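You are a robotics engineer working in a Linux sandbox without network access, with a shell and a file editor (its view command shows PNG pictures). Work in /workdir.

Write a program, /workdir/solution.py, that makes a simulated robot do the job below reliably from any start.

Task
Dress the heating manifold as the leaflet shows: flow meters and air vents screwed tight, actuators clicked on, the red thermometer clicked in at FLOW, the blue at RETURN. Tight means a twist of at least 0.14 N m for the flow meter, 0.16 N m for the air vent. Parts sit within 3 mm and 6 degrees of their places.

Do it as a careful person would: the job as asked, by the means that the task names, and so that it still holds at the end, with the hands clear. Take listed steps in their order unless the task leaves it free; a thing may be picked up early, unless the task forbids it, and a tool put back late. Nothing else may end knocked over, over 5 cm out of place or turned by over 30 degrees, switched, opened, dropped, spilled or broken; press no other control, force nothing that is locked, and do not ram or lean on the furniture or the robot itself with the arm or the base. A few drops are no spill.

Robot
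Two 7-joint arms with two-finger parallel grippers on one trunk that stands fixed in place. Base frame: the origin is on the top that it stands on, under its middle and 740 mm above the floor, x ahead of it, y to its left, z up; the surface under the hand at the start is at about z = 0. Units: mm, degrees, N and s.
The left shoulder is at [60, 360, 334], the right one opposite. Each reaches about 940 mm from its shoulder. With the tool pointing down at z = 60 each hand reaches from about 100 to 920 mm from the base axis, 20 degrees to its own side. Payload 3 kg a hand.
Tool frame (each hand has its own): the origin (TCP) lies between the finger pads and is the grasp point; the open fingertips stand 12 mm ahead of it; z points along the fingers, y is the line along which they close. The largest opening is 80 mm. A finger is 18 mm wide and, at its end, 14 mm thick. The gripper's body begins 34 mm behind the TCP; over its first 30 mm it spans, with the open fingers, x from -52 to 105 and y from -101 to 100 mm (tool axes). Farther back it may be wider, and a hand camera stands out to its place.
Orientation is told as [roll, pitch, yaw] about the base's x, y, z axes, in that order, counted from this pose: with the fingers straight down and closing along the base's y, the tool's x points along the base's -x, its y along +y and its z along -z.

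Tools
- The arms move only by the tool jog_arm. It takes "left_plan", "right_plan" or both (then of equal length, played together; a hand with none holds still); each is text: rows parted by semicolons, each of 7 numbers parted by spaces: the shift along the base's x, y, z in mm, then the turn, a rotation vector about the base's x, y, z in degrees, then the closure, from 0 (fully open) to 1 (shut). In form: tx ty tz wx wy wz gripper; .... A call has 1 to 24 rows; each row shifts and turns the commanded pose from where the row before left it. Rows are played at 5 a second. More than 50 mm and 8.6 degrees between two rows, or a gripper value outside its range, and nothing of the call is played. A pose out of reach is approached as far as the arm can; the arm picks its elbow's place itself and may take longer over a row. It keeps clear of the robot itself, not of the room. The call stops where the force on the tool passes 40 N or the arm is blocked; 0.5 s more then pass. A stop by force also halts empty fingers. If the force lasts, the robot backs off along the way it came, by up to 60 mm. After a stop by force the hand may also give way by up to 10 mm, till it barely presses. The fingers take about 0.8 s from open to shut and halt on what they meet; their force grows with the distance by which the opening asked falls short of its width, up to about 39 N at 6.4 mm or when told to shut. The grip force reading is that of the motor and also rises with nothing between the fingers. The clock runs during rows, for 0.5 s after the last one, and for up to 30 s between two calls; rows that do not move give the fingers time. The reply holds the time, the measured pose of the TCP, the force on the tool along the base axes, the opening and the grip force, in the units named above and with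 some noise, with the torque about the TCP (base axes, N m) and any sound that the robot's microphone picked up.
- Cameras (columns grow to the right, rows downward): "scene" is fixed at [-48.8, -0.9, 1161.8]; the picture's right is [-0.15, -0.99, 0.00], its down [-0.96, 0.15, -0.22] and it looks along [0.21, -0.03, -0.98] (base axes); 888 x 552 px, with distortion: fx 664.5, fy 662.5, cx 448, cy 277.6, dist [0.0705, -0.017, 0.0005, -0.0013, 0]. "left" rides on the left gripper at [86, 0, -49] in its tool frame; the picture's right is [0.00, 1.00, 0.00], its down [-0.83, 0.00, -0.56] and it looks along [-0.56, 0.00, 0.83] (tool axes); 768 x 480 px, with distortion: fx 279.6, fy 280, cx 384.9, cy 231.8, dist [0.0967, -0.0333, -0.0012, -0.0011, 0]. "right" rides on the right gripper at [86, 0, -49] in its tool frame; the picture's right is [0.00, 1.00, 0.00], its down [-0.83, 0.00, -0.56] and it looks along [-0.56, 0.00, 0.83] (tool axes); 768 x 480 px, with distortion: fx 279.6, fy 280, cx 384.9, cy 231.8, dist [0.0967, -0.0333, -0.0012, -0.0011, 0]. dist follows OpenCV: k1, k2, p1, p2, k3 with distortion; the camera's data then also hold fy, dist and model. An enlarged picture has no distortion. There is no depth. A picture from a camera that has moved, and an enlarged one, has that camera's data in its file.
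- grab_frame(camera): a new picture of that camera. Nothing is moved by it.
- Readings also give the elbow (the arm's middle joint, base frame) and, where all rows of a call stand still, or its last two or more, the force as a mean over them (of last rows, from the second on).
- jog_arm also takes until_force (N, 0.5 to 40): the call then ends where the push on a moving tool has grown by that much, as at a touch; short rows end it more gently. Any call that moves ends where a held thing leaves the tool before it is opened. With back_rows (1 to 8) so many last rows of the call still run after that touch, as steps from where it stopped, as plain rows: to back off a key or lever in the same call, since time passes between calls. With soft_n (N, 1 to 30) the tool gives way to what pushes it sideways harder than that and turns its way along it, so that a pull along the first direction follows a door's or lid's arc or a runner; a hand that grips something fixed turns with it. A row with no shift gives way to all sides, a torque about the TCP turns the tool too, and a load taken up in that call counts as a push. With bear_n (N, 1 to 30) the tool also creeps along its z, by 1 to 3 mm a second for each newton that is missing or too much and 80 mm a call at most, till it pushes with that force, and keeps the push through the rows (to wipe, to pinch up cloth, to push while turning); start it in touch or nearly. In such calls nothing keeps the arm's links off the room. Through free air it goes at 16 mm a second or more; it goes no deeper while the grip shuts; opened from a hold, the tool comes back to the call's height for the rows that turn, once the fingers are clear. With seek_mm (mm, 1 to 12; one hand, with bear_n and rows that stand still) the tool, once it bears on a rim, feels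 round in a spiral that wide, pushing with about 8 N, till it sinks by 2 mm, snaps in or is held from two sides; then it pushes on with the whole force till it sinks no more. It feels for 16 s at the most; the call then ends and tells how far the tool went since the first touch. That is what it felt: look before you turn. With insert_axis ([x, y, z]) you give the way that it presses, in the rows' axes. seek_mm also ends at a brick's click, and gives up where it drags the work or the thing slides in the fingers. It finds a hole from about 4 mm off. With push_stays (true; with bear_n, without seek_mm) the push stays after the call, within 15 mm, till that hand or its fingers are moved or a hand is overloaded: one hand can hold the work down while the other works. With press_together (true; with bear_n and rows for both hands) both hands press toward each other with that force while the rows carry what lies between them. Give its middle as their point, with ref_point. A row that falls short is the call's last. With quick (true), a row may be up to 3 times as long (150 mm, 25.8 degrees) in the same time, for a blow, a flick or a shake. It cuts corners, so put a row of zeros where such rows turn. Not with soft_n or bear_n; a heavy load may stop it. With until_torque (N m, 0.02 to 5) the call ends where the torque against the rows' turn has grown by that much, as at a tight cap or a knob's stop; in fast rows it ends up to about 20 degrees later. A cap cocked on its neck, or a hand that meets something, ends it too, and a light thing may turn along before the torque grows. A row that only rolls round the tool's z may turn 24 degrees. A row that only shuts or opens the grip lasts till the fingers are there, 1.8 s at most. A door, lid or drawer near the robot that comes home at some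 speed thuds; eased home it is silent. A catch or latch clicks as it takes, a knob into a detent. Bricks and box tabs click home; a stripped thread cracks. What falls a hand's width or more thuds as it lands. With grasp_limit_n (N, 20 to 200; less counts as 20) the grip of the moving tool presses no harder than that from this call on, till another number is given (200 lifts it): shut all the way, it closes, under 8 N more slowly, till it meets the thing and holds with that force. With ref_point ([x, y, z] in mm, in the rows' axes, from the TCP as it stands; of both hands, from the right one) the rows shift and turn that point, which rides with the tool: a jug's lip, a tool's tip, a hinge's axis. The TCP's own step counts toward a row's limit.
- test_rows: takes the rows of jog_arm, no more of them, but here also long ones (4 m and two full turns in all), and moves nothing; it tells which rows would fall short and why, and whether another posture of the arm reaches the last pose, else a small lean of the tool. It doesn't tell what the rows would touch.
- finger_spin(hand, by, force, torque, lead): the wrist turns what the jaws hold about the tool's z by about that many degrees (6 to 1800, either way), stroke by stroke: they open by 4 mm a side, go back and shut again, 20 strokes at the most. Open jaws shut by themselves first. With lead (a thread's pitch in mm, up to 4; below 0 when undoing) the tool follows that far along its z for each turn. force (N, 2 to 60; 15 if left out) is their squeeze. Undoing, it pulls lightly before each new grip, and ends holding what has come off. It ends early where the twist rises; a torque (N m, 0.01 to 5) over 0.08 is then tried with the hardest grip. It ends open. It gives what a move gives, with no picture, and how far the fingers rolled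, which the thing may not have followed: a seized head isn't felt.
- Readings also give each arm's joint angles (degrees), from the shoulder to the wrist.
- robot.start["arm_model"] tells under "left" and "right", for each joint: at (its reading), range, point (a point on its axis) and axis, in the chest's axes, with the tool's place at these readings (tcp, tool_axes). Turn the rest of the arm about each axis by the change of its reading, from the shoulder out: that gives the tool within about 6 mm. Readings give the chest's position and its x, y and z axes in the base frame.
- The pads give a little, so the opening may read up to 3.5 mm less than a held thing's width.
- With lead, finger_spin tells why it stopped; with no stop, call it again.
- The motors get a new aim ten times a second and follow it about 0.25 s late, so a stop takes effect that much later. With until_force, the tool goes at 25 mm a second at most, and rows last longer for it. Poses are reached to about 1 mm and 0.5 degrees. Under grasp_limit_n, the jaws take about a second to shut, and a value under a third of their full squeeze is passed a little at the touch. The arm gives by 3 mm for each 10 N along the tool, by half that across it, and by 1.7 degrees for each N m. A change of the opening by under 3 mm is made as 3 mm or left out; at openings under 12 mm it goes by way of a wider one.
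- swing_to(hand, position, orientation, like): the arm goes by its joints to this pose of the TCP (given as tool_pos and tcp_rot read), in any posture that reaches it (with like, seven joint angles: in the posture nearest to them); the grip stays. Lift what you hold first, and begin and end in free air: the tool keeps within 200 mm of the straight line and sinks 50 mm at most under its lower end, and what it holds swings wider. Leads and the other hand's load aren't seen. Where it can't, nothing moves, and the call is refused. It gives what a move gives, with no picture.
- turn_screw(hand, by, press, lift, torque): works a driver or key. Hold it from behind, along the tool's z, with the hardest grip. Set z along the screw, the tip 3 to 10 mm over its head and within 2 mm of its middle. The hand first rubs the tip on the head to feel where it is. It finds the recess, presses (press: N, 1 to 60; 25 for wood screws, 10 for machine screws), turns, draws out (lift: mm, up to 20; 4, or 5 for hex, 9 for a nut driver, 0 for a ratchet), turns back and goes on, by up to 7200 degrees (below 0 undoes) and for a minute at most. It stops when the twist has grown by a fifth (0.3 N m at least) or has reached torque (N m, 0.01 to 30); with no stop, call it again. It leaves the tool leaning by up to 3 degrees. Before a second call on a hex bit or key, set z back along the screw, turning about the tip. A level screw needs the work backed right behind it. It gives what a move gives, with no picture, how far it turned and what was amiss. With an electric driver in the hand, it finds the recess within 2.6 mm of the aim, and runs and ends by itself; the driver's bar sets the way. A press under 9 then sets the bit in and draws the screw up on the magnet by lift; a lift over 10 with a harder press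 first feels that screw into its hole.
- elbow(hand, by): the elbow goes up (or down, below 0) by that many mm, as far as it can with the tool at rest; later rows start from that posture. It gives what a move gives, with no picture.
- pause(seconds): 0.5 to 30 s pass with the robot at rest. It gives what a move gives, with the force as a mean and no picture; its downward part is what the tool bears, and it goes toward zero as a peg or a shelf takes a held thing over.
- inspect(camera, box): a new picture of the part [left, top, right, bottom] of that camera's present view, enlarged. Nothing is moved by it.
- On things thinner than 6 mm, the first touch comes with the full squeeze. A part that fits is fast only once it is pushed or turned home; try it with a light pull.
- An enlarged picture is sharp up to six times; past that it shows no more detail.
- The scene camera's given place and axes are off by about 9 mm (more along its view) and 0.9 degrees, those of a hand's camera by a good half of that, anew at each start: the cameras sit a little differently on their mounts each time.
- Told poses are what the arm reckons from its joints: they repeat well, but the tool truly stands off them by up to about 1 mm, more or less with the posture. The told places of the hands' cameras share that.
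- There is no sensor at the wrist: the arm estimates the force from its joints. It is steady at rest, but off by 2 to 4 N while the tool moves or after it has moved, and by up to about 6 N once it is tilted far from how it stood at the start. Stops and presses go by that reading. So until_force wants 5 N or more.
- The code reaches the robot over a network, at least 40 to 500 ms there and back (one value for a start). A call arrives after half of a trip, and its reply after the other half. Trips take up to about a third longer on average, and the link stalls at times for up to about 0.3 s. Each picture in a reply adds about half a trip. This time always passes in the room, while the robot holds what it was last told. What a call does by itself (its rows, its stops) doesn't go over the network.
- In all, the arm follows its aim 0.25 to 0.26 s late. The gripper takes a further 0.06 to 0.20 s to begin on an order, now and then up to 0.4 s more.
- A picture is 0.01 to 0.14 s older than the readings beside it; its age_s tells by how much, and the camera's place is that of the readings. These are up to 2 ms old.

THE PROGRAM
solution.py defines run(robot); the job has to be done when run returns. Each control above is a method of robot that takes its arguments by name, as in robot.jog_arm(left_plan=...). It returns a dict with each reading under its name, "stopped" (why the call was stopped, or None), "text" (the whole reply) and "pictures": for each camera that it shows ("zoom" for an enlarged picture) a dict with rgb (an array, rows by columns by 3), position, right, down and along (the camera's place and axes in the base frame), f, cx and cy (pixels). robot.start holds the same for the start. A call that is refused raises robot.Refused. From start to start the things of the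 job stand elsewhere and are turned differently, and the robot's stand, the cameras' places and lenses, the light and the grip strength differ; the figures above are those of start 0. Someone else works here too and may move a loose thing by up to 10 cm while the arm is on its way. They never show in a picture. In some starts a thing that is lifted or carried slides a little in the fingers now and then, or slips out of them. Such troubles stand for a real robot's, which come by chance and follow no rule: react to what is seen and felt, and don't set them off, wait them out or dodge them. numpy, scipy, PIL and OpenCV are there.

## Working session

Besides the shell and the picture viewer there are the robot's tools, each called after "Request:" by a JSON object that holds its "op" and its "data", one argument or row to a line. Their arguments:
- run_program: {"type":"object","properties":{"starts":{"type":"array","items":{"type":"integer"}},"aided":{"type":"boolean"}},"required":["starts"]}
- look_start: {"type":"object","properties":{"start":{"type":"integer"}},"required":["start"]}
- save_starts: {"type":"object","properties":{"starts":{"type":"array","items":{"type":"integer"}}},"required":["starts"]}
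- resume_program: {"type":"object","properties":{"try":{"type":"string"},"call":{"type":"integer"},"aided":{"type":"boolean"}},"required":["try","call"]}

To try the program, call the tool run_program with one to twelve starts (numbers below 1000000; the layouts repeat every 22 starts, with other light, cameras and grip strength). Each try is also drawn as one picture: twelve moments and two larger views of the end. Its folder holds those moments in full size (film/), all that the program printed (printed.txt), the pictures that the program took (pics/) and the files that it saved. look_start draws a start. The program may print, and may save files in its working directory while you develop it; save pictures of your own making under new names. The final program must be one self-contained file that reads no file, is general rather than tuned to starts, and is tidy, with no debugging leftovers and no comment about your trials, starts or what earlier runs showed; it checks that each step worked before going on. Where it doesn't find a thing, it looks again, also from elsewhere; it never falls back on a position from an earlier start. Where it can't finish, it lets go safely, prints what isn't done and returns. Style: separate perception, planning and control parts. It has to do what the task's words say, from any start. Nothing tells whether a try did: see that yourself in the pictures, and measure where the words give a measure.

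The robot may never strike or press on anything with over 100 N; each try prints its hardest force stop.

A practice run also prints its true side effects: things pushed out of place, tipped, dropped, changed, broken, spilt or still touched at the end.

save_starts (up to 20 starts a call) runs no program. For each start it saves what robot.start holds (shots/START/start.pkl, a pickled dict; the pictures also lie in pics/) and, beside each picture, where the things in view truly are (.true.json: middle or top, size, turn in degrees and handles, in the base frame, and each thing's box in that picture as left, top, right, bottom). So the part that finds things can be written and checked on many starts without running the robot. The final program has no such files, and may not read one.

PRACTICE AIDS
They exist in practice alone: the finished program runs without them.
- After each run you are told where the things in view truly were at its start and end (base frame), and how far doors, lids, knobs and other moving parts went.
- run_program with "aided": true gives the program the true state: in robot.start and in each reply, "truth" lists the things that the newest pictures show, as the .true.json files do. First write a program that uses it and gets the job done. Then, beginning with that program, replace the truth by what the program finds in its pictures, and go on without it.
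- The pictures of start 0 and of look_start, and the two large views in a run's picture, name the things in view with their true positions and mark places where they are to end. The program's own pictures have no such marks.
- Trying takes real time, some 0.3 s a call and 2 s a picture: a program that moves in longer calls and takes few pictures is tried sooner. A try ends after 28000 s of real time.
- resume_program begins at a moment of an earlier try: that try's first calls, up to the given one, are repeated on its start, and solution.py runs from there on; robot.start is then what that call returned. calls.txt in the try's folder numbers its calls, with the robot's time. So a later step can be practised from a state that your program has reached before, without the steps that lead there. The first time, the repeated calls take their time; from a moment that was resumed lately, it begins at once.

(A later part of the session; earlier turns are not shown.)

```bash
cd /workdir; cat src/50_plan.py
```

```text
@dataclass(frozen=True)
class Grip:
    """Fingers across a part: its width between them, the height on its axis where they meet it, how far they lean
    from the axis (the camera goes toward the top) and how far ahead of the TCP the axis passes.
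    On a lying part they may come down skewed about the vertical, to swing it into line as they shut, or rolled
    about its axis. On the table the part is let go with its axis at the tilt of release."""

    width: float
    height: float
    tilt: float = 0.0
    ahead: float = 0.0
    release: float = 0.0
    skew: float = 0.0
    roll: float = 0.0

    @cached_property
    def held(self):
        """The part's pose in the tool's frame."""
        R = turn(self.tilt * EY) @ TOOL_DOWN
        return Pose(self.height * UP - self.ahead * R[:, 2], R).inverse()

    @property
    def straddle(self):
        """The opening at which the fingers first touch the part."""
        skew = np.radians(abs(self.skew))
        return self.width / np.cos(skew) + 18 * np.tan(skew)

    @property
    def cost(self):
        """Skewed, slanted and shallow grips are less sure, and one that leaves a part upside down gains little."""
        slant = abs(np.sin(np.radians(2 * self.tilt))) / 4
        return (abs(self.skew) + abs(self.roll)) / 50 + slant + ramp(self.ahead, 6, 12) + 1.5 * (self.release == 180)

    def taking(self, kind, pose, pitch=10):
        """The poses of the tool in which it may take a part."""
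        if abs(pose.axis[2]) > 0.95:
            spins = () if self.skew or self.roll else range(0, 360, pitch)
        else:
            side = unit(np.cross(pose.axis, UP))
            pose = Pose(pose.p, np.column_stack([np.cross(side, pose.axis), side, pose.axis]))
            spins = (self.roll, self.roll + 180)
        tools = [pose * Pose(np.zeros(3), turn(spin * UP)) * self.held.inverse() for spin in spins]
        return [tool.turned(turn(self.skew * UP), tool.p) for tool in tools]

    def leaving(self, kind, taken, spot, heading):
        """The part's pose as it is let go at a spot, and the poses of the tool that have it there."""
        goal = kind.resting(spot, heading, self.release)
        return goal, replace(self, skew=0.0, roll=0.0).taking(kind, goal, 20)


@dataclass(frozen=True)
class Pinch:
    """Fingers that close along a part that lies at a tilt, from one opening down to a width, with the TCP ahead of
    the part's middle and above it. A leaning thermometer rises onto its rim between them."""

    width: float
    straddle: float
    along: float
    above: float
    release: float
    cost = 0.8

    def taking(self, kind, pose):
        if abs(angle_between(pose.axis, UP) - self.release) > 15:
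            return []
        heading = heading_of(pose.axis)
        tcp = kind.middle(pose) + self.along * direction(heading) + self.above * UP
        return [Pose(tcp, turn((heading + side + skew) * UP) @ turn(lean * EY) @ TOOL_DOWN)
                for side, skew, lean in grid([90, -90], [0, 12, -12], [*span(24, 6), 35, 45, 55])]

    def leaving(self, kind, taken, spot, heading):
        goal = kind.resting(spot, heading, self.release)
        return goal, [tool for tool in self.taking(kind, goal) if np.allclose(
            turn(-heading * UP) @ tool.R, turn(-heading_of(taken[0].axis) * UP) @ taken[1].R, atol=0.01)]


class Hook:
    """The tip of the lower one of two wide open fingers, set into a standing ring or collar to draw it over the table."""

    straddle, cost = 78, 0.0

    @cached_property
    def sets(self):
        """Poses of the tool, from the middle of the part's top, in which the tip goes well into the bore."""
        tips, tools = np.vstack([solid.surface(1) for solid in fingers(80)[::4]]), []
        for pitch, roll in grid((-30, -20, 0, 20, 35, 48), (-32, -20, -8, 8, 20, 32)):
            R = turn(pitch * EY) @ turn(roll * EX) @ TOOL_DOWN
            points = np.float32(tips @ R.T)
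            for rim in points[:, 2].min() + np.arange(8, 4, -0.5):
                middle, radius = cv2.minEnclosingCircle(points[points[:, 2] < rim, :2])
                if radius < 11.2:
                    tools.append(Pose(-np.r_[middle, rim], R))
                    break
        return tools

    def taking(self, kind, pose):
        if kind not in (RING, COLLAR) or pose.axis[2] < 0.95:
            return []
        return [Pose(pose.at(kind.height), turn(yaw * UP)) * tool for yaw in range(0, 360, 8) for tool in self.sets]


def ground_room(lean, above, roll=0.0, width=0.0):
    """How far to draw a leaning hand back from a point so that it stays clear of the ground below that point."""
    lean, roll = np.radians(np.abs([lean, roll]))
    lowest = max(12 + 9 * np.tan(lean) + (width / 2 + 18) * np.tan(roll), 52 * np.tan(lean) - 45)
    return max(0.0, lowest - (above - 1.6) / np.cos(lean) / np.cos(roll))


def upright_grips(width, height, ground=0.0):
    """Grips on a standing part. The flattest one reaches in closest to the arms' bases, and is never held low."""
    heights = {tilt: height for tilt in (0, 15, -15, 25, -25, 35, 45)} | {55: max(height, 14.3)}
    return [Grip(width, at, tilt, ground_room(tilt, at - ground)) for tilt, at in heights.items()]


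def lying_grips(kind, width, height, tilts, release, lying=None, skews=(0,), rolls=(0,)):
    """Grips on a part that rests at a tilt, its usual one unless another is given."""
    rests = [kind.tilts[0] if lying is None else lying, release]
    above = [kind.resting(np.zeros(3), 0, rest).at(height)[2] for rest in rests]
    return [Grip(width, height, tilt, max(ground_room(rests[0] - abs(tilt), above[0], roll, width),
                                          ground_room(rests[1] - abs(tilt), above[1])), release, skew, roll)
            for skew, roll, tilt in grid(skews, rolls, tilts) if not (skew and roll)]


def cross_grips(kind, width, height, skews, rolls):
    """Grips with which a lying part is moved as it lies."""
    return lying_grips(kind, width, height, (90, -90, 70, -70, 110, -110, 130, -50, 145, -35), kind.tilts[0],
                       skews=(0, *skews, *-np.array(skews)), rolls=(0, *rolls, *-np.array(rolls)))


# Grips with which a part can be fitted, put on its foot elsewhere, and laid down elsewhere; the best come first.
FITTING = {METER: [Grip(16, 44)], VENT: [Grip(32, 37)], COLLAR: [Grip(34, 20)], RING: [Grip(33, 14)],
           ACTUATOR: [Grip(41, 38)], **{kind: upright_grips(40, 28, 18.4) + [Grip(40, 25, 60, 3)] for kind in DIALS}}
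STANDING = {METER: upright_grips(16, 44) + lying_grips(METER, 16, 42, (72, 77, 67), 0),
            VENT: upright_grips(32, 35) + lying_grips(VENT, 32, 34, (63, 55, 70), 0, rolls=(0, 15, -15)),
            ACTUATOR: upright_grips(41, 36) + lying_grips(ACTUATOR, 41, 35, (63, 55, 70), 0, rolls=(0, 15, -15)),
            COLLAR: upright_grips(34, 12) + lying_grips(COLLAR, 34, 8, (75, 65), 32, rolls=(0, 15, -15)),
            RING: upright_grips(33, 9.5) + lying_grips(RING, 33, 5.5, (75, 65), 32, rolls=(0, 15, -15)),
            RED_DIAL: [], BLUE_DIAL: []}
SHIFTING = {METER: [*cross_grips(METER, 16, 36, (20, 40, 55), ()), *cross_grips(METER, 16, 46, (20, 40), ()),
                    *cross_grips(METER, 24, 11, (20, 40), (12,)), Pinch(54, 58, 0, 4, 96.7), Pinch(54, 58, 0, 9, 96.7)],
            VENT: [*cross_grips(VENT, 32, 28, (20, 40), (12, 24)), Pinch(54, 56, 0, 2, 90), Pinch(54, 56, 0, 9, 90)],
            ACTUATOR: [*cross_grips(ACTUATOR, 41, 26, (20, 35), (12, 24)), Pinch(34, 56, 0, -6, 90),
                       *lying_grips(ACTUATOR, 41, 16, (143, 150), 95, lying=180),
                       *lying_grips(ACTUATOR, 41, 16, (180, 160, 200), 180, lying=180)],
            COLLAR: [*cross_grips(COLLAR, 34, 8, (), (15,)), Pinch(16, 22, 0, 5, 90), Pinch(16, 22, 0, 18, 90)],
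            RING: [*cross_grips(RING, 33, 5.5, (), (15,)), Pinch(11, 18, 0, 5, 90), Pinch(11, 18, 0, 18, 90)],
            **{kind: [*lying_grips(kind, 40, 25, (48, -48, 30, -30, 70, -70), 48.4),
                      *(Pinch(14, 70, 22, above, 48.4) for above in (24.5, 27)),
                      *lying_grips(kind, 40, 25, (155,), 100, lying=180), Pinch(14, 24, 9, 18, 90)] for kind in DIALS}}


@dataclass(eq=False)
class Seat:
    """Where a part ends, and the shape and pose of what it goes over or into there."""

    name: str
    kind: Kind
    pose: Pose
    guide: Lathe
    base: Pose
    part: Part = None

    @property
    def mouth(self):
        """How far above its place the part meets the guide."""
        return self.base.at(self.guide.height)[2] - self.pose.p[2]

    @property
    def drop(self):
        """How far above its place the part is let go: a flow meter is longer than the fingers."""
        return 5.0 if self.kind is COLLAR else 0.0


def leaflet_steps(manifold):
    """All seats, in the leaflet's order."""
    bars = {"FLOW": manifold.FLOW, "RETURN": manifold.RETURN}

    def row(kind, guide, bar):
        bases = [manifold.on_bar(bars[bar], y) for y in manifold.CIRCUITS]
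        return [Seat(f"{kind.name} {i}", kind, base, guide, base) for i, base in enumerate(bases, 1)]

    def end(kind, guide, bar, y, height):
        return Seat(f"{kind.name} at {bar}", kind, manifold.on_bar(bars[bar], y, height), guide,
                    manifold.on_bar(bars[bar], y))

    return [*row(METER, manifold.METER_STUD, "FLOW"),
            *(end(VENT, manifold.VENT_STUD, bar, manifold.VENT_END, 0.0) for bar in bars),
            *row(COLLAR, METER, "FLOW"),
            *(end(kind, manifold.WELL, bar, manifold.WELL_END, 1.6) for kind, bar in zip((RED_DIAL, BLUE_DIAL), bars)),
            *row(RING, manifold.VALVE, "RETURN"), *row(ACTUATOR, RING, "RETURN")]


@dataclass
class Stop:
    """A pose of the tool that is reached straight down from a posture above it, with the jaws at an opening."""

    tool: Pose
    rise: float
    joints: np.ndarray
    opening: float
    cost: float

    @property
    def hover(self):
        return self.tool.shifted(self.rise * UP)


@dataclass
class Move:
    """One part is taken up and brought to a goal, where it is let go: its seat, or a better place on the table."""

    side: str
    part: Part
    grip: Grip | Pinch | Hook
    pick: Stop
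    goal: Pose
    put: Stop
    seat: Seat = None

    @property
    def held(self):
        return self.put.tool.inverse() * self.goal

    @property
    def strain(self):
        """How hard the part is to take."""
        return self.pick.cost + self.grip.cost

    @property
    def cost(self):
        return self.strain + self.put.cost


class Reach:
    """The stops that one arm has among some solids, with the other arm parked."""

    RISE = 65.0

    def __init__(self, world, side, solids):
        self.side, self.chain, self.barred = side, world.chains[side], world.barred[side]
        solids = solids + world.arm_solids(other(side), parked=True)
        self.for_arm, self.for_hand = Obstacles(solids), Obstacles(solids + KEEP_OUT)

    def _clearance(self, points, rise):
        """The gap that points keep beside things on their way down; negative if they touch something at its end."""
        if points[:, 2].min() < 1 or self.for_hand.gap(points, far=1) < 1:
            return -1.0
        return self.for_hand.gap(np.vstack([points + up * UP for up in (6, rise / 2, rise)]), far=14)

    def room(self, tool, width, rise=RISE):
        """The gap that the hand keeps on its way down, and the widest play of its jaws; None if it touches."""
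        if tool.axis[2] > -0.25 or any(tool.is_near(barred, 15, angle) for barred, angle in self.barred):
            return None
        body = self._clearance(tool(HAND_POINTS), rise)
        for play in (14, 8, 5, 2):
            if width + play <= 80 and body > play / 3:
                room = min(body, self._clearance(tool(finger_points(round(width + play))), rise))
                if room > play / 3:
                    return room, play
        return None

    def _stop(self, tool, opening, rise, cost):
        low = self.chain.solve(tool)
        high = None if low is None else self.chain.solve(tool.shifted(rise * UP), low)
        if high is None or np.abs(high - low).max() > 35:
            return None
        gap = min(arm_gap(self.chain, q, self.for_arm) for q in (low, high))
        awkward = max(self.chain.awkwardness(q) for q in (low, high))
        if gap < 8 or awkward > 3:
            return None
        return Stop(tool, rise, high, opening, cost + awkward + ramp(gap, 30, 8) / 2 + abs(low[6] + 45) / 600)

    def stop(self, tools, width, rise=RISE):
        """The easiest stop at one of some poses of the tool, round something of a width; None if there is none."""
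        best, stride = None, len(tools) // 18 + 1
        for batch in (tools[i::stride] for i in range(stride)):
            if best and best.cost < 0.4:
                break
            free = [(ramp(room[0], 14, 2) + 4 / room[1] - 0.3, width + room[1], tool)
                    for tool in batch if (room := self.room(tool, width, rise))]
            for cost, opening, tool in sorted(free, key=lambda entry: entry[0]):
                if best and best.cost < cost + 0.15:
                    break
                stop = self._stop(tool, opening, rise, cost)
                if stop and (best is None or stop.cost < best.cost):
                    best = stop
        return best

    def free_spots(self, near):
        """Places on the table with room round them, those near a point and in easy reach first."""
        spots = grid(np.arange(180, 620, 50), np.arange(-550, 551, 50), [0])
        room = np.min([solid.distance(spots + 12 * UP) for solid in self.for_hand.solids]
                      + [np.linalg.norm((spots - tool.p)[:, :2], axis=1) for tool, _ in self.barred], 0)
        reach = np.linalg.norm((spots - self.chain.shoulder)[:, :2], axis=1)
        cost = np.linalg.norm(spots - near, axis=1) / 400 + np.abs(reach - 440) / 150 + 2 * ramp(room, 130, 55)
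        order = np.argsort(cost)
        return [tuple(spot) for spot in spots[order][room[order] > 55]]


class Planner:
    """Chooses the next move toward filling a seat: fit a part, else stand one up, else shift one into the open.
    If the seat's turn has not come yet, the seats before it count as filled by then."""

    def __init__(self, world, seat, before=()):
        self.world, self.seat = world, seat
        coming = [solid for earlier in before for solid in Part(earlier.kind, earlier.pose).solids]
        gone = [part for kind in {earlier.kind for earlier in before} - {seat.kind} for part in world.loose(kind)]
        self.now = cache(lambda side, part: Reach(world, side, world.things([part])))
        self.then = cache(lambda side, part: Reach(world, side, world.things([part, *gone]) + coming))
        self.has_spot = cache(lambda side, part, grip: any(self._puts(side, part, grip, (part.pose, None))))
        self.seating, self.handy = cache(self.seating), cache(self.handy)

    def seating(self, side, part, grip):
        """The stop at which an arm has a part over the seat."""
        seat = self.seat
        tools = grip.taking(seat.kind, seat.pose.shifted(seat.drop * UP), 4)
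        return self.then(side, part).stop(tools, grip.width, seat.mouth - seat.drop + 48)

    def fits(self, part, pose):
        """Ways to fit a part from a pose; more slanted grips are tried only while none is easy."""
        moves = []
        for grip in FITTING[part.kind]:
            for side in HANDS:
                pick = self.then(side, part).stop(grip.taking(part.kind, pose), grip.straddle)
                if pick and (put := self.seating(side, part, grip)):
                    moves.append(Move(side, part, grip, pick, self.seat.pose.shifted(self.seat.drop * UP), put, self.seat))
            if any(move.cost < 1.2 for move in moves):
                break
        return moves

    def picks(self, grips, part, pose, reach):
        """The easiest ways to take a part up with one of some grips, a few for each arm."""
        ways = []
        for side in HANDS:
            found = []
            for grip in sorted(grips, key=lambda grip: grip.cost):
                if sum(strain < grip.cost + 0.2 for strain, *_ in found) >= 3:
                    break
                if pick := reach(side, part).stop(grip.taking(part.kind, pose), grip.straddle):
                    found.append((pick.cost + grip.cost, side, grip, pick))
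            ways += sorted(found, key=lambda entry: entry[0])[:3]
        return sorted(ways, key=lambda entry: entry[0])

    def handy(self, part, spot, heading, tilt):
        """Whether a part that rests at a spot is easy to fit from there, or to turn further toward its foot."""
        pose = part.kind.resting(spot, heading, tilt)
        if any(move.pick.cost < 1 and move.put.cost < 1.8 for move in self.fits(part, pose)):
            return True
        onward = [grip for grip in (SHIFTING if tilt == 180 else STANDING)[part.kind] if grip.release < tilt]
        return any(pick.cost < 1 and self.has_spot(side, part, grip)
                   for _, side, grip, pick in self.picks(onward, part, pose, self.then))

    def _puts(self, side, part, grip, taken):
        """The poses at handy spots in which an arm can let a part go, each with its stop.
        Taken holds the poses of the part and of the tool as it is picked up."""
        reach, tilt = self.now(side, part), part.kind.settled(grip.release)
        headings = range(0, 360, 45) if grip.release % 180 else (0,)
        for spot, heading in itertools.product(reach.free_spots(taken[0].p)[:20 if tilt % 180 else 50], headings):
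            goal, tools = grip.leaving(part.kind, taken, spot, heading)
            put = reach.stop(tools, grip.straddle)
            if put and put.cost < 1.6 and self.handy(part, spot, heading if tilt else 0, tilt):
                yield goal, put

    def _relocations(self, grips, part, pose):
        """Ways to bring a part to a handy spot with the easiest of some grips that will do."""
        moves = []
        for _, side, grip, pick in self.picks(grips, part, pose, self.now):
            for goal, put in itertools.islice(self._puts(side, part, grip, (pose, pick.tool)), 5):
                moves.append(Move(side, part, grip, pick, goal, put))
                if put.cost < 0.7:
                    break
            if moves:
                break
        return moves

    def stands(self, part, pose):
        return self._relocations(STANDING[part.kind], part, pose)

    def shifts(self, part, pose):
        return self._relocations(SHIFTING[part.kind], part, pose)

    def drags(self, part, pose):
        """Ways to draw a part to a place close by where it is easier to take."""
        kind, hook, goals = part.kind, Hook(), []
        sets = {side: [tool for tool in hook.taking(kind, pose) if self.now(side, part).room(tool, hook.straddle)]
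                for side in HANDS}
        things, body = Obstacles(self.world.things([part])), load_points(kind, pose.shifted(UP))
        for length, heading in grid((35, 60, 90), range(0, 360, 30)) if any(sets.values()) else ():
            shift = length * direction(heading)
            if things.gap(np.vstack([body + share * shift for share in (0.25, 0.5, 0.75, 1)]), far=1) > 0:
                goals.append((self.strain(part, pose.shifted(shift), 0.6) + length / 200, tuple(shift)))
        moves = []
        for _, shift in sorted(goal for goal in goals if goal[0] < 2)[:8]:
            for side in HANDS:
                reach, shift = self.now(side, part), np.array(shift)
                pick = reach.stop([tool for tool in sets[side] if all(
                    reach.room(tool.shifted(share * shift), hook.straddle) for share in (1, 0.5))], hook.straddle)
                if pick and (put := reach.stop([pick.tool.shifted(shift)], hook.straddle)):
                    moves.append(Move(side, part, hook, pick, pose.shifted(shift), put))
            if any(move.pick.cost < 3 for move in moves):
                break
        return moves

    def next_move(self, parts, fitting=True):
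        """The easiest move of one of the parts in a grip. One that has to be followed by others counts as harder."""
        if not any(self.seating(side, parts[0], grip) for grip in FITTING[self.seat.kind] for side in HANDS):
            return None
        found = []
        for more, ways in ((0, self.fits), (2, self.stands), (4, self.shifts))[not fitting:]:
            if any(extra + move.strain < more + 0.5 for extra, move in found):
                break
            found += [(more, move) for part in parts for move in ways(part, part.pose)]
        return min(found, key=lambda entry: entry[0] + entry[1].cost)[1] if found else None

    def strain(self, part, pose, enough):
        """How hard a part will be to take from a pose when the seat's turn has come; less than enough is not sought."""
        least, kind = np.inf, part.kind
        for grip, side in itertools.product(FITTING[kind] + STANDING[kind] + SHIFTING[kind], HANDS):
            if least > max(enough, grip.cost):
                pick = self.then(side, part).stop(grip.taking(kind, pose), grip.straddle)
                least = min(least, pick.cost + grip.cost) if pick else least
        return least


class Agenda:
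    """Decides which part is moved next."""

    def __init__(self, world):
        self.world, self.seats, self.lasting = world, leaflet_steps(world.manifold), []

    @property
    def todo(self):
        return [seat for seat in self.seats if not seat.part]

    def _planner_for(self, kind):
        """A planner for the time at which the last part of a kind is fitted."""
        todo = self.todo
        last = max(i for i, seat in enumerate(todo) if seat.kind is kind)
        return Planner(self.world, todo[last], todo[:last])

    def _unblocking(self, part):
        """A move for the nearest loose neighbour of a part."""
        neighbours = [other for other in self.world.parts if not other.seated and other is not part]
        for other in sorted(neighbours, key=lambda other: np.linalg.norm(other.middle - part.middle)):
            if np.linalg.norm(other.middle - part.middle) > 140:
                break
            if move := self._planner_for(other.kind).next_move([other], fitting=False):
                return move
        return None

    def _freeing(self, part):
        """A move toward freeing a part that no grip gets at: if it is not its neighbours' fault, it is dragged."""
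        alone = copy.copy(self.world)
        alone.parts = [other for other in self.world.parts if other.seated or other is part]
        if Planner(alone, self.todo[0]).strain(part, part.pose, 2.5) <= 2.5 and (move := self._unblocking(part)):
            return move
        drags = self._planner_for(part.kind).drags(part, part.pose)
        return min(drags, key=lambda move: move.cost) if drags else self._unblocking(part)

    def _rescue(self):
        """A move for a part near the manifold that the parts still to be fitted would shut in."""
        for part in self.world.parts:
            near = min(solid.distance(part.middle[None])[0] for solid in self.world.manifold.bars) < 130
            if near and not part.seated and part.pose not in self.lasting:
                planner = self._planner_for(part.kind)
                if planner.strain(part, part.pose, 1.6) <= 1.6:
                    self.lasting.append(part.pose)
                elif move := planner.next_move([part], fitting=False) or self._freeing(part):
                    return move
        return None

    def next_move(self):
        """The next move toward filling the first empty seat; None if there is none."""
        seat = self.todo[0]
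        planner, parts = Planner(self.world, seat), self.world.loose(seat.kind)
        if perched := [part for part in parts if part.perched]:
            return planner.next_move(perched)
        if move := self._rescue() or (parts and planner.next_move(parts)):
            return move
        return next((move for part in parts if (move := self._freeing(part))), None)
```

```bash
cd /workdir; cat src/60_arm.py src/70_crew.py
```

```text
# ======================================================================================
# Control
# ======================================================================================

STILL = np.zeros(6)


class Trouble(Exception):
    """A step did not go as planned."""


class OutOfReach(Trouble):
    """An arm cannot get to where it was sent."""


@dataclass
class Load:
    """What a gripper holds: the part, its pose in the tool's frame and its width between the fingers."""

    part: Part
    held: Pose
    width: float


class Link:
    """Passes calls to the robot, and keeps its newest readings and what it has heard."""

    def __init__(self, robot):
        self.robot = robot
        self.readings, self.heard = dict(robot.start), ""

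    def __call__(self, name, **arguments):
        try:
            reply = getattr(self.robot, name)(**arguments)
        except self.robot.Refused as refusal:
            raise Trouble(f"{name} was refused: {refusal}") from None
        if "time" in reply:
            self.readings = reply
            self.heard += "".join(line for line in reply["text"].splitlines() if line.startswith("heard"))
        return reply


class Arm:
    """One arm with its gripper and its camera. Its aim is the pose that it was last told to hold."""

    def __init__(self, link, side):
        self.link, self.side, self.camera = link, side, Camera()
        start = link.robot.start
        chest = Pose(start["chest position"], np.transpose(start["chest axes"]))
        self.chain = Chain(start["arm_model"][side], chest)
        self.aim, self.opening = self.pose, self.width
        self.load, self.manifold = None, None

    def _read(self, name):
        return np.array(self.link.readings[f"{self.side}_{name}"], float)

    @property
    def pose(self):
        R = Rotation.from_euler("xyz", self._read("tcp_rot"), degrees=True).as_matrix()
        return Pose(self._read("tool_pos"), R @ TOOL_DOWN)

    @property
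    def joints(self):
        return self._read("joint angles")

    @property
    def width(self):
        return float(self._read("grip_width"))

    @property
    def twist(self):
        """The torque with which the tool turns a screw in."""
        return float(-self._read("torque") @ self.aim.axis)

    def _plan(self, rows):
        closure = np.clip(1 - self.opening / 80, 0, 1)
        return {f"{self.side}_plan": ";".join(" ".join(f"{value:.3f}" for value in (*row, closure)) for row in rows)}

    def jog(self, rows, **options):
        reply = self.link("jog_arm", **self._plan(rows), **options)
        for row in rows:
            self.aim = Pose(self.aim.p + row[:3], turn(row[3:]) @ self.aim.R)
        if reply["stopped"] or "bear_n" in options or not self.pose.is_near(self.aim, 4, 3):
            self.aim = self.pose
        self._check_load()
        return reply

    def line(self, target, step=30.0, **options):
        """Moves straight toward a pose."""
        offset = self.aim.offset_to(target)
        count = int(max(np.linalg.norm(offset[:3]) / step, np.linalg.norm(offset[3:]) / 8)) + 1
        return self.jog([offset / count] * min(count, 23) + [STILL], **options)

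    def settle(self, target):
        """Moves straight through free air to a pose, as exactly as the arm can."""
        self.line(target)
        if not self.pose.is_near(target, 1.3, 1):
            self.aim = self.pose
            self.line(target)
        if not self.pose.is_near(target, 2, 1.5):
            raise OutOfReach(f"the {self.side} arm does not get to its place")

    def roll(self, angle):
        """Turns the tool about its own axis, the way that tightens a screw if the angle is positive."""
        count = int(abs(angle) / 15) + 1
        self.jog([np.r_[0, 0, 0, self.aim.axis * angle / count]] * count + [STILL])

    def wrench(self, angle):
        """Rolls the way that tightens a screw, and creeps to a halt so that the twist stays on."""
        self.jog([np.r_[0, 0, 0, self.aim.axis * step] for step in [(angle - 6) / 3] * 3 + [1.0] * 6])

    def make_room_to_roll(self, wanted, angles=(0.0,)):
        """Rolls by one of some angles, or as nearly as leaves the wrist room; returns how far it can then roll either way."""
        room = []
        for way, to_limit in ((-1, self.chain.high[6] - self.joints[6]), (1, self.joints[6] - self.chain.low[6])):
            text = self.link("test_rows", **self._plan([np.r_[0, 0, 0, self.aim.axis * way * 8]] * 24))["text"]
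            short = re.search(r"fall short: row (\d+)", text)
            room.append(min(to_limit, 8 * (int(short[1]) - 1.5) if short else 192))
        half = min(wanted, sum(room) / 2)
        allowed = np.clip(angles, half - room[0], room[1] - half)
        self.roll(allowed[np.argmin(np.abs(allowed - angles) + np.abs(allowed) / 20)])
        return half

    def push(self, force, rows=8, **options):
        """Bears straight down with a force."""
        self.jog([STILL] * rows, bear_n=force, insert_axis=[0, 0, -1], **options)

    def spin(self, angle, **options):
        """Turns a screw by strokes, as far as the wrist has room; tells whether something put a stop to it."""
        reply = self.link("finger_spin", hand=self.side, by=round(angle), **options)
        self.aim, self.opening = self.pose, self.width
        return "stopped: " in reply["text"]

    def swing(self, q, halvings=3):
        """Goes to a posture by the joints. A swing that is refused is made in halves, and a short one by rows."""
        target = self.chain.forward(q)[0]
        rpy = Rotation.from_matrix(target.R @ TOOL_DOWN.T).as_euler("xyz", degrees=True)
        try:
            reply = self.link("swing_to", hand=self.side, position=target.p.round(2).tolist(),
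                              orientation=rpy.round(3).tolist(), like=np.round(q, 1).tolist())
            self.aim = target if self.pose.is_near(target, 4, 3) and not reply["stopped"] else self.pose
        except Trouble:
            if halvings and np.abs(q - self.joints).max() > 12:
                self.swing((self.joints + q) / 2, halvings - 1)
                self.swing(q, halvings - 1)
            elif self.pose.is_near(target, 150, 30):
                self.line(target)
        self._check_load()
        if not self.pose.is_near(target, 10, 5):
            raise OutOfReach(f"the {self.side} arm stopped on its way")

    def _check_load(self):
        if self.load and self.width < self.load.width / 2:
            name, self.load = self.load.part.kind.name, None
            raise Trouble(f"the {name} slipped out of the fingers")

    def grip(self, force=200):
        self.opening = 0.0
        self.jog([STILL] * 2, grasp_limit_n=force)

    def open(self, width):
        self.load, self.opening = None, width
        self.jog([STILL] * 2)

    def set_down(self):
        """Lowers the load onto whatever is below it, and lets go."""
        high = self.aim
        self.line(high.shifted(-high.p[2] * UP), until_force=8)
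        self.open(min(80.0, self.width + 12))
        self.line(high)

    def _view(self, picture, screens):
        return View(picture, self.camera, [solid.moved(self.pose) for solid in fingers(self.width)] + screens)

    def picture(self, screens):
        return self._view(self.link("grab_frame", camera=self.side)["pictures"][self.side], screens)

    def close_up(self, point, radius, screens):
        """An enlarged picture of a ball round a point."""
        lens = self._view(self.link.robot.start["pictures"][self.side], [])
        local = (self.pose * HAND_CAMERA * self.camera.error).local(point)
        half = np.minimum(lens.focal[0] * radius / max(local[2], 20) * np.array([1.6, 1]), lens.size / 2)
        middle = np.clip(lens.image(local), half, lens.size - half)
        box = np.round(np.r_[middle - half, middle + half]).astype(int).tolist()
        return self._view(self.link("inspect", camera=self.side, box=box)["pictures"]["zoom"], screens)


class Crew:
    """The two arms in their world: moving through free air and looking about."""

    SURVEY = {"left": ((235, 330, 18), (-30, 330, 3), (-50, 120, 3), (170, 110, 3)),
              "right": ((235, -480, 18), (-20, -480, 3), (-50, -230, 3), (200, -240, 12))}

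    def __init__(self, robot):
        self.link = Link(robot)
        self.arms = {side: Arm(self.link, side) for side in HANDS}
        self.world = World({side: arm.chain for side, arm in self.arms.items()})
        self.doubted, self.swings = [], itertools.cycle((45, -45, 0))

    def note_postures(self):
        self.world.joints = {side: arm.joints for side, arm in self.arms.items()}

    def body(self, arm):
        hand = hand_points(round(arm.width))
        return np.vstack([hand, load_points(arm.load.part.kind, arm.load.held)]) if arm.load else hand

    def travel(self, arm, goal):
        """Goes to a posture through free air, and by another way if the first one is blocked."""
        shunned = []
        while len(shunned) < 3:
            self.note_postures()
            stops = Router(self.world, arm.side, self.body(arm), shunned).route(arm.joints, goal)
            if stops is None:
                break
            try:
                for q in stops:
                    arm.swing(q)
                return
            except OutOfReach:
                if np.abs(arm.joints - goal).max() < 12:
                    break
                shunned.append(arm.joints + 15 * unit(q - arm.joints))
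        raise OutOfReach(f"the {arm.side} arm finds no free way")

    def park(self, arm):
        goal = self.world.parked(arm.side)
        if np.abs(arm.joints - goal).max() > 8:
            self.travel(arm, goal)

    def screens(self, arm):
        """What may hide things from a hand camera, besides the parts."""
        self.note_postures()
        return self.world.furniture() + self.world.arm_solids(other(arm.side))

    def face(self, arm, target, distance, heading, lean):
        """Brings a hand camera to look at a point; tells whether it got there."""
        self.note_postures()
        options = vantages(self.world, arm.side, target, distance, heading, lean, self.body(arm))
        for q in itertools.islice(options, 3):
            try:
                self.travel(arm, q)
            except Trouble:
                continue
            arm.jog([STILL])
            return True
        return False

    def take_turn(self, arm):
        """Gives the table to one arm."""
        self.park(self.arms[other(arm.side)])

    def _sweep(self, arm, heading=0):
        """Wide pictures of this arm's half of the table."""
        self.take_turn(arm)
        return [arm.picture(self.screens(arm)) for x, y, lean in self.SURVEY[arm.side]
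                if self.face(arm, self.world.manifold.pose([x, y, 0]), 330, heading, lean)]

    def _circle(self, arm, offset=0):
        """Wide and enlarged pictures of the manifold from three sides."""
        wide, close = [], []
        middle, way = self.world.manifold.pose(Manifold.MIDDLE), 1 if arm.side == "right" else -1
        for heading, radius in ((0, 125), (90, 160), (170, 125)):
            if self.face(arm, middle, 250, way * (heading + offset), 24):
                wide.append(arm.picture(self.screens(arm)))
                close.append(arm.close_up(middle, radius, self.screens(arm)))
        return wide, close

    def _spot_manifold(self):
        """Finds the manifold roughly: in the scene camera, with the arms out of the way if need be, else by hand."""
        scene = View(self.link.robot.start["pictures"]["scene"], Camera())
        learn_table(scene.camera, [scene])
        if manifold := find_manifold([scene]):
            return manifold
        for arm in self.arms.values():
            self.park(arm)
        if manifold := find_manifold([View(self.link("grab_frame", camera="scene")["pictures"]["scene"], scene.camera)]):
            return manifold
        for arm in self.arms.values():
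            self.take_turn(arm)
            if self.face(arm, np.array([350.0, 0, 0]), 450, 0, 20):
                view = arm.picture(self.screens(arm))
                learn_table(arm.camera, [view])
                if manifold := find_manifold([view]):
                    return manifold
        raise Trouble("the manifold is nowhere to be seen")

    def _calibrate(self, arm, wide, close, rough):
        """Calibrates a hand camera; while the result does not match the pictures, more are added from other sides."""
        arm.manifold = calibrate(arm.camera, wide + close, rough)
        for offset in (35, -35):
            if outline_match(close, arm.manifold) < 0.7:
                self.take_turn(arm)
                for views, more in zip((wide, close), self._circle(arm, offset)):
                    views += more
                arm.manifold = calibrate(arm.camera, wide + close, arm.manifold)

    def survey(self):
        """Finds the manifold, the leaflet and the parts, and calibrates both hand cameras on the manifold."""
        world, wide, close = self.world, {}, {}
        world.manifold = self._spot_manifold()
        for side, arm in self.arms.items():
            sweep, (circle, close[side]) = self._sweep(arm), self._circle(arm)
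            wide[side] = sweep + circle
            learn_table(arm.camera, wide[side])
        rough = find_manifold(sum(wide.values(), [])) or world.manifold
        for side, arm in self.arms.items():
            self._calibrate(arm, wide[side], close[side], rough)
        left, right = (arm.manifold.pose for arm in self.arms.values())
        world.manifold = Manifold(flat_pose(*(left.p + right.p)[:2] / 2, heading_of(left.R[:, 0] + right.R[:, 0])))
        world.leaflet = find_leaflet(sum(wide.values(), []), world.manifold)
        world.surveyed = True
        self._recount([view.behind(world.furniture()) for side in HANDS for view in wide[side] + close[side]])

    def _recount(self, views, middle=None, reach=(360, 650)):
        """Forgets the loose parts that the pictures show to be gone, and notes those that were missing."""
        world = self.world
        middle = [340, world.manifold.pose.p[1]] if middle is None else middle
        world.parts = [part for part in world.parts if part.seated or not is_gone(views, part.kind, part.pose)]
        for _, kind, pose in find_parts(views, world.manifold, world.missing(), middle, reach, world.things()):
            doubts = sum(part.kind is kind and np.linalg.norm(part.middle - kind.middle(pose)) < 8
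                         for part in self.doubted)
            if kind in world.missing() and doubts < 2:
                world.parts.append(Part(kind, pose))

    def doubt(self, part):
        """A close look did not show a part where it was thought to be."""
        self.world.parts.remove(part)
        self.doubted.append(Part(part.kind, part.pose))

    def search_near(self, arm, point):
        """Looks from two sides at the table round a point."""
        point = np.r_[point[:2], 0]
        self.take_turn(arm)
        heading = heading_of(point - arm.chain.shoulder)
        views = [arm.picture(self.screens(arm)) for swing in (-45, 45) if self.face(arm, point, 260, heading + swing, 12)]
        self._recount(views, point, (170, 170))

    def search_everywhere(self):
        """Looks over the whole table, from other sides each time."""
        swing = next(self.swings)
        self._recount([view for arm in self.arms.values()
                       for view in self._sweep(arm, swing) + self._circle(arm, swing)[0]])
```

```bash
cd /workdir; cat src/75_handling.py src/80_job.py
```

```text
class Handling:
    """One move of one part, each step of it checked by sight or by feel."""

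    PITCH = 1.5
    # Screwed parts: the grip on their widest brass, its squeeze, and the twist in N m from which they are tight.
    TIGHTENING = {METER: (Grip(24, 25), 40, 0.14), VENT: (Grip(32, 37), 31, 0.16)}
    CLICKING = (ACTUATOR, *DIALS)

    def __init__(self, crew, move):
        self.crew, self.world, self.move = crew, crew.world, move
        self.arm, self.part, self.kind = crew.arms[move.side], move.part, move.part.kind
        self.stop, self.pick = move.pick, move.pick.tool

    def run(self):
        move, part = self.move, self.part
        if isinstance(move.grip, Hook):
            return self._drag()
        self._grasp()
        if part.perched and self._holds_fast():
            if move.seat and not part.jammed:
                return self._finish(move.seat, self._as_seen(move.seat.pose))
            self._unscrew()
        self._rise()
        self._approach(move.put)
        return self._fit(move.seat) if move.seat else self._put_down(move.goal)

    def recover(self):
        """After trouble: frees the hand, puts back what it holds and looks for what has moved or fallen."""
        arm, seat, place = self.arm, self.move.seat, self.arm.pose.p
        if arm.opening == 0 and not arm.load:
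            arm.open(self.stop.opening)
        if np.linalg.norm((place - self.stop.tool.p)[:2]) < 90 and place[2] < self.stop.hover.p[2] - 3:
            self._rise()
        if arm.load:
            self._approach(self.move.pick)
            self._lower(self.pick, 10)
            self._let_go(self.part.pose)
            place = self.pick.p
        elif seat and self.part not in self.world.parts and np.linalg.norm((place - seat.pose.p)[:2]) < 50:
            self._approach(self.move.put)
            self._see_on_seat(seat, self._as_seen(seat.pose), fastened=False)
        if not self.part.seated:
            self.crew.search_near(arm, place)

    def _close_up(self, shape, pose, screens=()):
        radius = np.hypot(shape.radius, shape.height / 2) + 12
        around = [solid for part in self.world.parts if np.linalg.norm((part.pose.p - pose.p)[:2]) > 8
                  for solid in part.solids]
        return self.arm.close_up(pose.at(shape.height / 2), radius, [*self.crew.screens(self.arm), *around, *screens])

    def _as_seen(self, pose):
        """A pose on the manifold as this arm and its camera have it."""
        return self.arm.manifold.pose * self.world.manifold.pose.inverse() * pose

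    def _approach(self, stop):
        self.stop = stop
        self.crew.travel(self.arm, stop.joints)
        self.arm.settle(stop.hover)

    def _rise(self):
        """Goes straight up. A load that does not follow a moderate pull is let go."""
        arm = self.arm
        above = Pose([*arm.aim.p[:2], self.stop.hover.p[2]], arm.aim.R)
        if not arm.load:
            arm.line(above)
        elif arm.line(above, until_force=22)["stopped"]:
            arm.open(self.stop.opening)
            arm.line(above)
            raise Trouble(f"the {self.kind.name} does not come up")

    def _lower(self, target, force):
        """Goes down to a pose, unless something is in the way; returns how far short of it the tool stays."""
        reply = self.arm.line(target, until_force=force)
        if "out of reach" in reply["text"] and not reply["stopped"] and not self.arm.pose.is_near(target, 2.5, 2):
            raise OutOfReach(f"the {self.arm.side} arm does not get down to its place")
        return self.arm.pose.p[2] - target.p[2]

    def _see_part(self):
        """Measures where the part rests under the hand; tells whether it is there."""
        part, world, view = self.part, self.world, self._close_up(self.kind, self.part.pose)
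        if part.perched:
            pose, score = locate_fitted(view, self.kind, part.pose)
        else:
            pose, score = locate_resting([view], self.kind, part.pose, world.manifold)
            if score < SURE:
                for rival, _, lie in find_parts([view], world.manifold, [self.kind], part.middle, (24, 24),
                                                world.things([part]))[:1]:
                    if rival > score + 0.1:
                        pose, score = locate_resting([view], self.kind, lie, world.manifold)
        if score > LIKELY:
            part.pose = pose
        return score > LIKELY

    def _reach_for_part(self):
        """Brings the open hand over the part, and aims it anew by what it sees there."""
        arm, part, stop = self.arm, self.part, self.move.pick
        arm.link.heard = ""
        self.crew.take_turn(arm)
        arm.open(stop.opening)
        self._approach(stop)
        planned = Part(self.kind, part.pose)
        if not self._see_part():
            self.crew.doubt(part)
            raise Trouble(f"the {self.kind.name} is not where it was expected")
        if angle_between(planned.pose.axis, part.pose.axis) > 20 or np.linalg.norm(part.middle - planned.middle) > 10:
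            raise Trouble(f"the {self.kind.name} lies otherwise than expected")
        swing = np.eye(3) if abs(part.pose.axis[2]) > 0.95 else turn_onto(planned.pose.axis, part.pose.axis)
        self.pick = stop.tool.turned(swing, planned.middle).shifted(part.middle - planned.middle)
        arm.settle(self.pick.shifted((stop.rise - 8) * UP))

    def _drag(self):
        """Sinks a fingertip into the part as far as it goes, eases off and draws the part along."""
        arm, part = self.arm, self.part
        shift = self.move.goal.p - part.pose.p
        self._reach_for_part()
        if self._lower(self.pick.shifted(-2 * UP), 8) > 5:
            raise Trouble(f"the finger does not get into the {self.kind.name}")
        arm.line(arm.pose.shifted(1.5 * UP))
        start, part.pose, self.stop = part.middle, part.pose.shifted(shift), self.move.put
        arm.line(arm.aim.shifted(shift), until_force=20)
        self._rise()
        self._look_after()
        if any(np.linalg.norm(left.middle - start) < np.linalg.norm(shift) / 2 for left in self.world.loose(self.kind)):
            raise Trouble(f"the {self.kind.name} did not follow the finger")

    def _look_after(self):
        """Looks for the part where it has just been left."""
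        if not self._see_part():
            self.world.parts.remove(self.part)
            self.crew.search_near(self.arm, self.part.middle)

    def _grasp(self):
        arm, part, grip = self.arm, self.part, self.move.grip
        self._reach_for_part()
        if self._lower(self.pick, 14) > 2.5:
            raise Trouble(f"the fingers met something on their way to the {self.kind.name}")
        arm.grip()
        self.world.parts.remove(part)
        if not grip.width - 5 < arm.width < grip.straddle + 3:
            raise Trouble(f"the fingers did not close on the {self.kind.name}")
        arm.load = Load(part, self.move.held, arm.width)

    def _holds_fast(self):
        """Tries with a light pull whether the load has caught on its thread or in its catch."""
        return self.kind not in (COLLAR, RING) and self._lower(self.arm.aim.shifted(10 * UP), 10) < -4

    def _unscrew(self):
        arm, load = self.arm, self.arm.load
        if self.kind in self.TIGHTENING:
            arm.open(self.stop.opening)
            arm.make_room_to_roll(90)
            for _ in range(3):
                if arm.spin(-1800, force=40, lead=-self.PITCH):
                    break
            arm.grip()
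            arm.load, self.part.jammed = load, False

    def _see_load(self):
        """Measures how the part sits in the fingers."""
        arm, tool = self.arm, self.arm.pose
        expected = tool * arm.load.held
        pose, score = locate_held(self._close_up(self.kind, expected), self.kind, expected, tool)
        if score < LIKELY:
            raise Trouble(f"the {self.kind.name} does not sit in the fingers as it should")
        arm.load.held = tool.inverse() * pose

    def _tool_for(self, goal, share=1.0):
        """The pose of the tool that has the load at a goal and takes out a share of its lean; None if it has no room."""
        tool = self.stop.tool
        pose = tool * self.arm.load.held
        righting = turn(share * turn_vector(turn_onto(pose.axis, goal.axis)))
        tool = tool.turned(righting, pose.p).shifted(goal.p - pose.p)
        hand = tool(hand_points(round(self.arm.width + 4)))
        return tool if min(hand[:, 2].min(), Obstacles(self.world.things()).gap(hand)) > -2 else None

    def _let_go(self, pose):
        self.part.pose = pose
        self.world.parts.append(self.part)
        self.arm.open(self.stop.opening)
        self._rise()

    def _put_down(self, goal):
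        tool, release = self.stop.tool, self.move.grip.release
        if not release:
            self._see_load()
            tool = self._tool_for(goal) or self._tool_for(goal, 0.5) or self._tool_for(goal, 0) or tool
        self.arm.settle(tool.shifted(25 * UP))
        if self._lower(tool.shifted(-0.5 * UP), 12) > 15:
            raise Trouble(f"something is in the way of putting the {self.kind.name} down")
        spot = self.world.manifold.ground(self.kind.middle(goal))
        self.part.perched = False
        self._let_go(self.kind.resting(spot, heading_of(goal.axis), self.kind.settled(release)))
        self._look_after()

    def _see_seat(self, seat):
        """The seat's pose as the camera sees it past the load."""
        arm, base = self.arm, self._as_seen(seat.base)
        view = self._close_up(seat.guide, base, [solid.moved(arm.pose * arm.load.held) for solid in self.kind.solids])
        return self._as_seen(seat.pose).shifted(locate_guide(view, seat.guide, base))

    def _height_over(self, pose):
        return (self.arm.pose * self.arm.load.held).p[2] - pose.p[2]

    def _insert(self, seat, pose):
        """Brings the part over or into its guide; tells whether it passed the rim."""
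        arm, tool = self.arm, self._tool_for(pose.shifted(seat.drop * UP))
        if tool is None:
            raise Trouble(f"the {self.kind.name} has slid too far in the fingers")
        above = tool.shifted((seat.mouth - seat.drop + 6) * UP)
        if self._lower(above, 16) > 5:
            return False
        arm.settle(above)
        if seat.drop:
            return self._lower(tool, 16) < 3
        arm.push(8, 14)
        if self._height_over(pose) > seat.mouth - 2.5:
            arm.push(10, seek_mm=4)
        return self._height_over(pose) < seat.mouth - 2.5

    def _click(self):
        """Presses the part home; tells whether it snapped in."""
        for force in (16, 24, 30, 30):
            if "snap" not in self.arm.link.heard:
                self.arm.push(force, soft_n=4)
        return "snap" in self.arm.link.heard

    def _embrace(self, grip, foot):
        """Puts the open fingers squarely round a part that stands on its thread."""
        arm = self.arm
        arm.open(grip.width + 10)
        tool = Pose(foot + grip.height * UP, turn_onto(arm.aim.axis, -UP) @ arm.aim.R)
        arm.settle(tool.shifted(max(0.0, arm.aim.p[2] - tool.p[2]) * UP))
        self._lower(tool, 10)

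    def _run_down(self, pose, height):
        """Spins the part down its thread from a height, until the twist rises."""
        arm = self.arm
        self._embrace(self.move.grip, pose.at(height))
        arm.make_room_to_roll(90)
        if height > 1:
            arm.spin(360 * (height - 0.7) / self.PITCH, force=15, lead=self.PITCH)
        for _ in range(4):
            if arm.spin(480, force=15, lead=self.PITCH, torque=0.25):
                break

    def _tighten(self, pose):
        """Goes on by short strokes, with the fingers across the bar, until the twist that they leave standing
        is that of a tight part; tells whether it came to that. The twist is read against that of the open hand."""
        arm, (grip, squeeze, tight), twists = self.arm, self.TIGHTENING[self.kind], []
        across = angle_about(-UP, arm.aim.R[:, 1], pose.R[:, 0]) % 180
        half = arm.make_room_to_roll(25, np.array([across - 180, across]))
        self._embrace(grip, pose.p)
        while len(twists) < 16:
            arm.roll(-2 * half if twists else -half)
            arm.grip(squeeze)
            arm.wrench(2 * half)
            held = arm.twist
            arm.open(grip.width + 10)
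            twists.append(held - arm.twist)
            if len(twists) >= 3 and np.mean(twists[-3:]) >= tight and min(twists[-2:]) > tight / 2:
                return True
        return False

    def _see_on_seat(self, seat, pose, fastened):
        """Notes whether the part is on its seat, and whether it is home there."""
        part = self.part
        seen, score = locate_fitted(self._close_up(self.kind, pose), self.kind, pose)
        self.world.parts = [known for known in self.world.parts if known is not part]
        if score > LIKELY:
            part.seated = seen.p[2] - pose.p[2] < 2 and (fastened or self.kind in (COLLAR, RING))
            part.pose, part.perched = seat.pose if part.seated else seen, not part.seated
            self.world.parts.append(part)

    def _fit(self, seat):
        for _ in range(3):
            self._see_load()
            pose = self._see_seat(seat)
            self.arm.link.heard = ""
            if self._insert(seat, pose) and (self.kind not in self.CLICKING or self._click()) or self._holds_fast():
                return self._finish(seat, pose)
            self._rise()
        raise Trouble(f"the {seat.name} does not go on")

    def _finish(self, seat, pose):
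        """Screws or presses home a part that has caught, lets go of it and looks whether it is in its place."""
        part = self.part
        if self.kind in self.TIGHTENING:
            self._run_down(pose, np.clip(self._height_over(pose), 0, seat.mouth - 4))
            if not self._tighten(pose):
                print(f"The fingers slip on the {seat.name} before it is felt to be tight.")
        elif self.kind in self.CLICKING:
            self._click()
        self._let_go(seat.pose)
        self._see_on_seat(seat, pose, fastened=True)
        if not part.seated:
            part.jammed = self.kind in self.TIGHTENING
            raise Trouble(f"the {seat.name} is not seen home on its place")
# ======================================================================================
# The job
# ======================================================================================


class Job:
    """Fills the seats one after the other."""

    MOVES_PER_SEAT = 20

    def __init__(self, robot):
        self.crew = Crew(robot)
        self.world, self.agenda, self.failed = self.crew.world, None, []

    def _carry_out(self, move):
        """Makes a move; a pose of the tool at which things go wrong again is avoided from then on."""
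        handling = Handling(self.crew, move)
        try:
            handling.run()
        except Trouble as trouble:
            print(f"Trying again: {trouble}.")
            tool = handling.stop.tool
            repeats = sum(np.linalg.norm(tool.p - place) < 15 for place in self.failed)
            if isinstance(trouble, OutOfReach) or repeats > 1:
                self.world.barred[move.side].append((tool, 12 * max(repeats, 1)))
            self.failed.append(tool.p)
            self._recover(handling)
            if handling.kind in self.world.missing():
                self.crew.search_everywhere()
        if move.part.seated:
            move.seat.part = move.part

    @staticmethod
    def _recover(handling):
        for _ in range(2):
            try:
                return handling.recover()
            except Trouble as trouble:
                print(f"Trying again: {trouble}.")
        return handling.recover()

    def _fill(self, seat):
        searches = 0
        for _ in range(self.MOVES_PER_SEAT):
            if move := self.agenda.next_move():
                self._carry_out(move)
                if seat.part:
                    return
            elif searches < 3:
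                searches += 1
                self.crew.search_everywhere()
            else:
                raise Trouble(f"there is no {seat.kind.name} that the arms can get at")
        raise Trouble(f"the {seat.name} could not be fitted")

    def work(self):
        self.crew.survey()
        self.agenda = Agenda(self.world)
        while self.agenda.todo:
            self._fill(self.agenda.todo[0])

    def let_go(self):
        for arm in self.crew.arms.values():
            if arm.load:
                arm.set_down()

    def withdraw(self):
        for arm in self.crew.arms.values():
            self.crew.park(arm)

    def report(self):
        left = [seat.name for seat in self.agenda.todo] if self.agenda else ["everything"]
        print(f"Not done: {', '.join(left)}." if left else "The manifold is dressed.")


def run(robot):
    job = Job(robot)
    for step in (job.work, job.let_go, job.withdraw):
        try:
            step()
        except Trouble as trouble:
            print(f"Giving up: {trouble}.")
    job.report()
```

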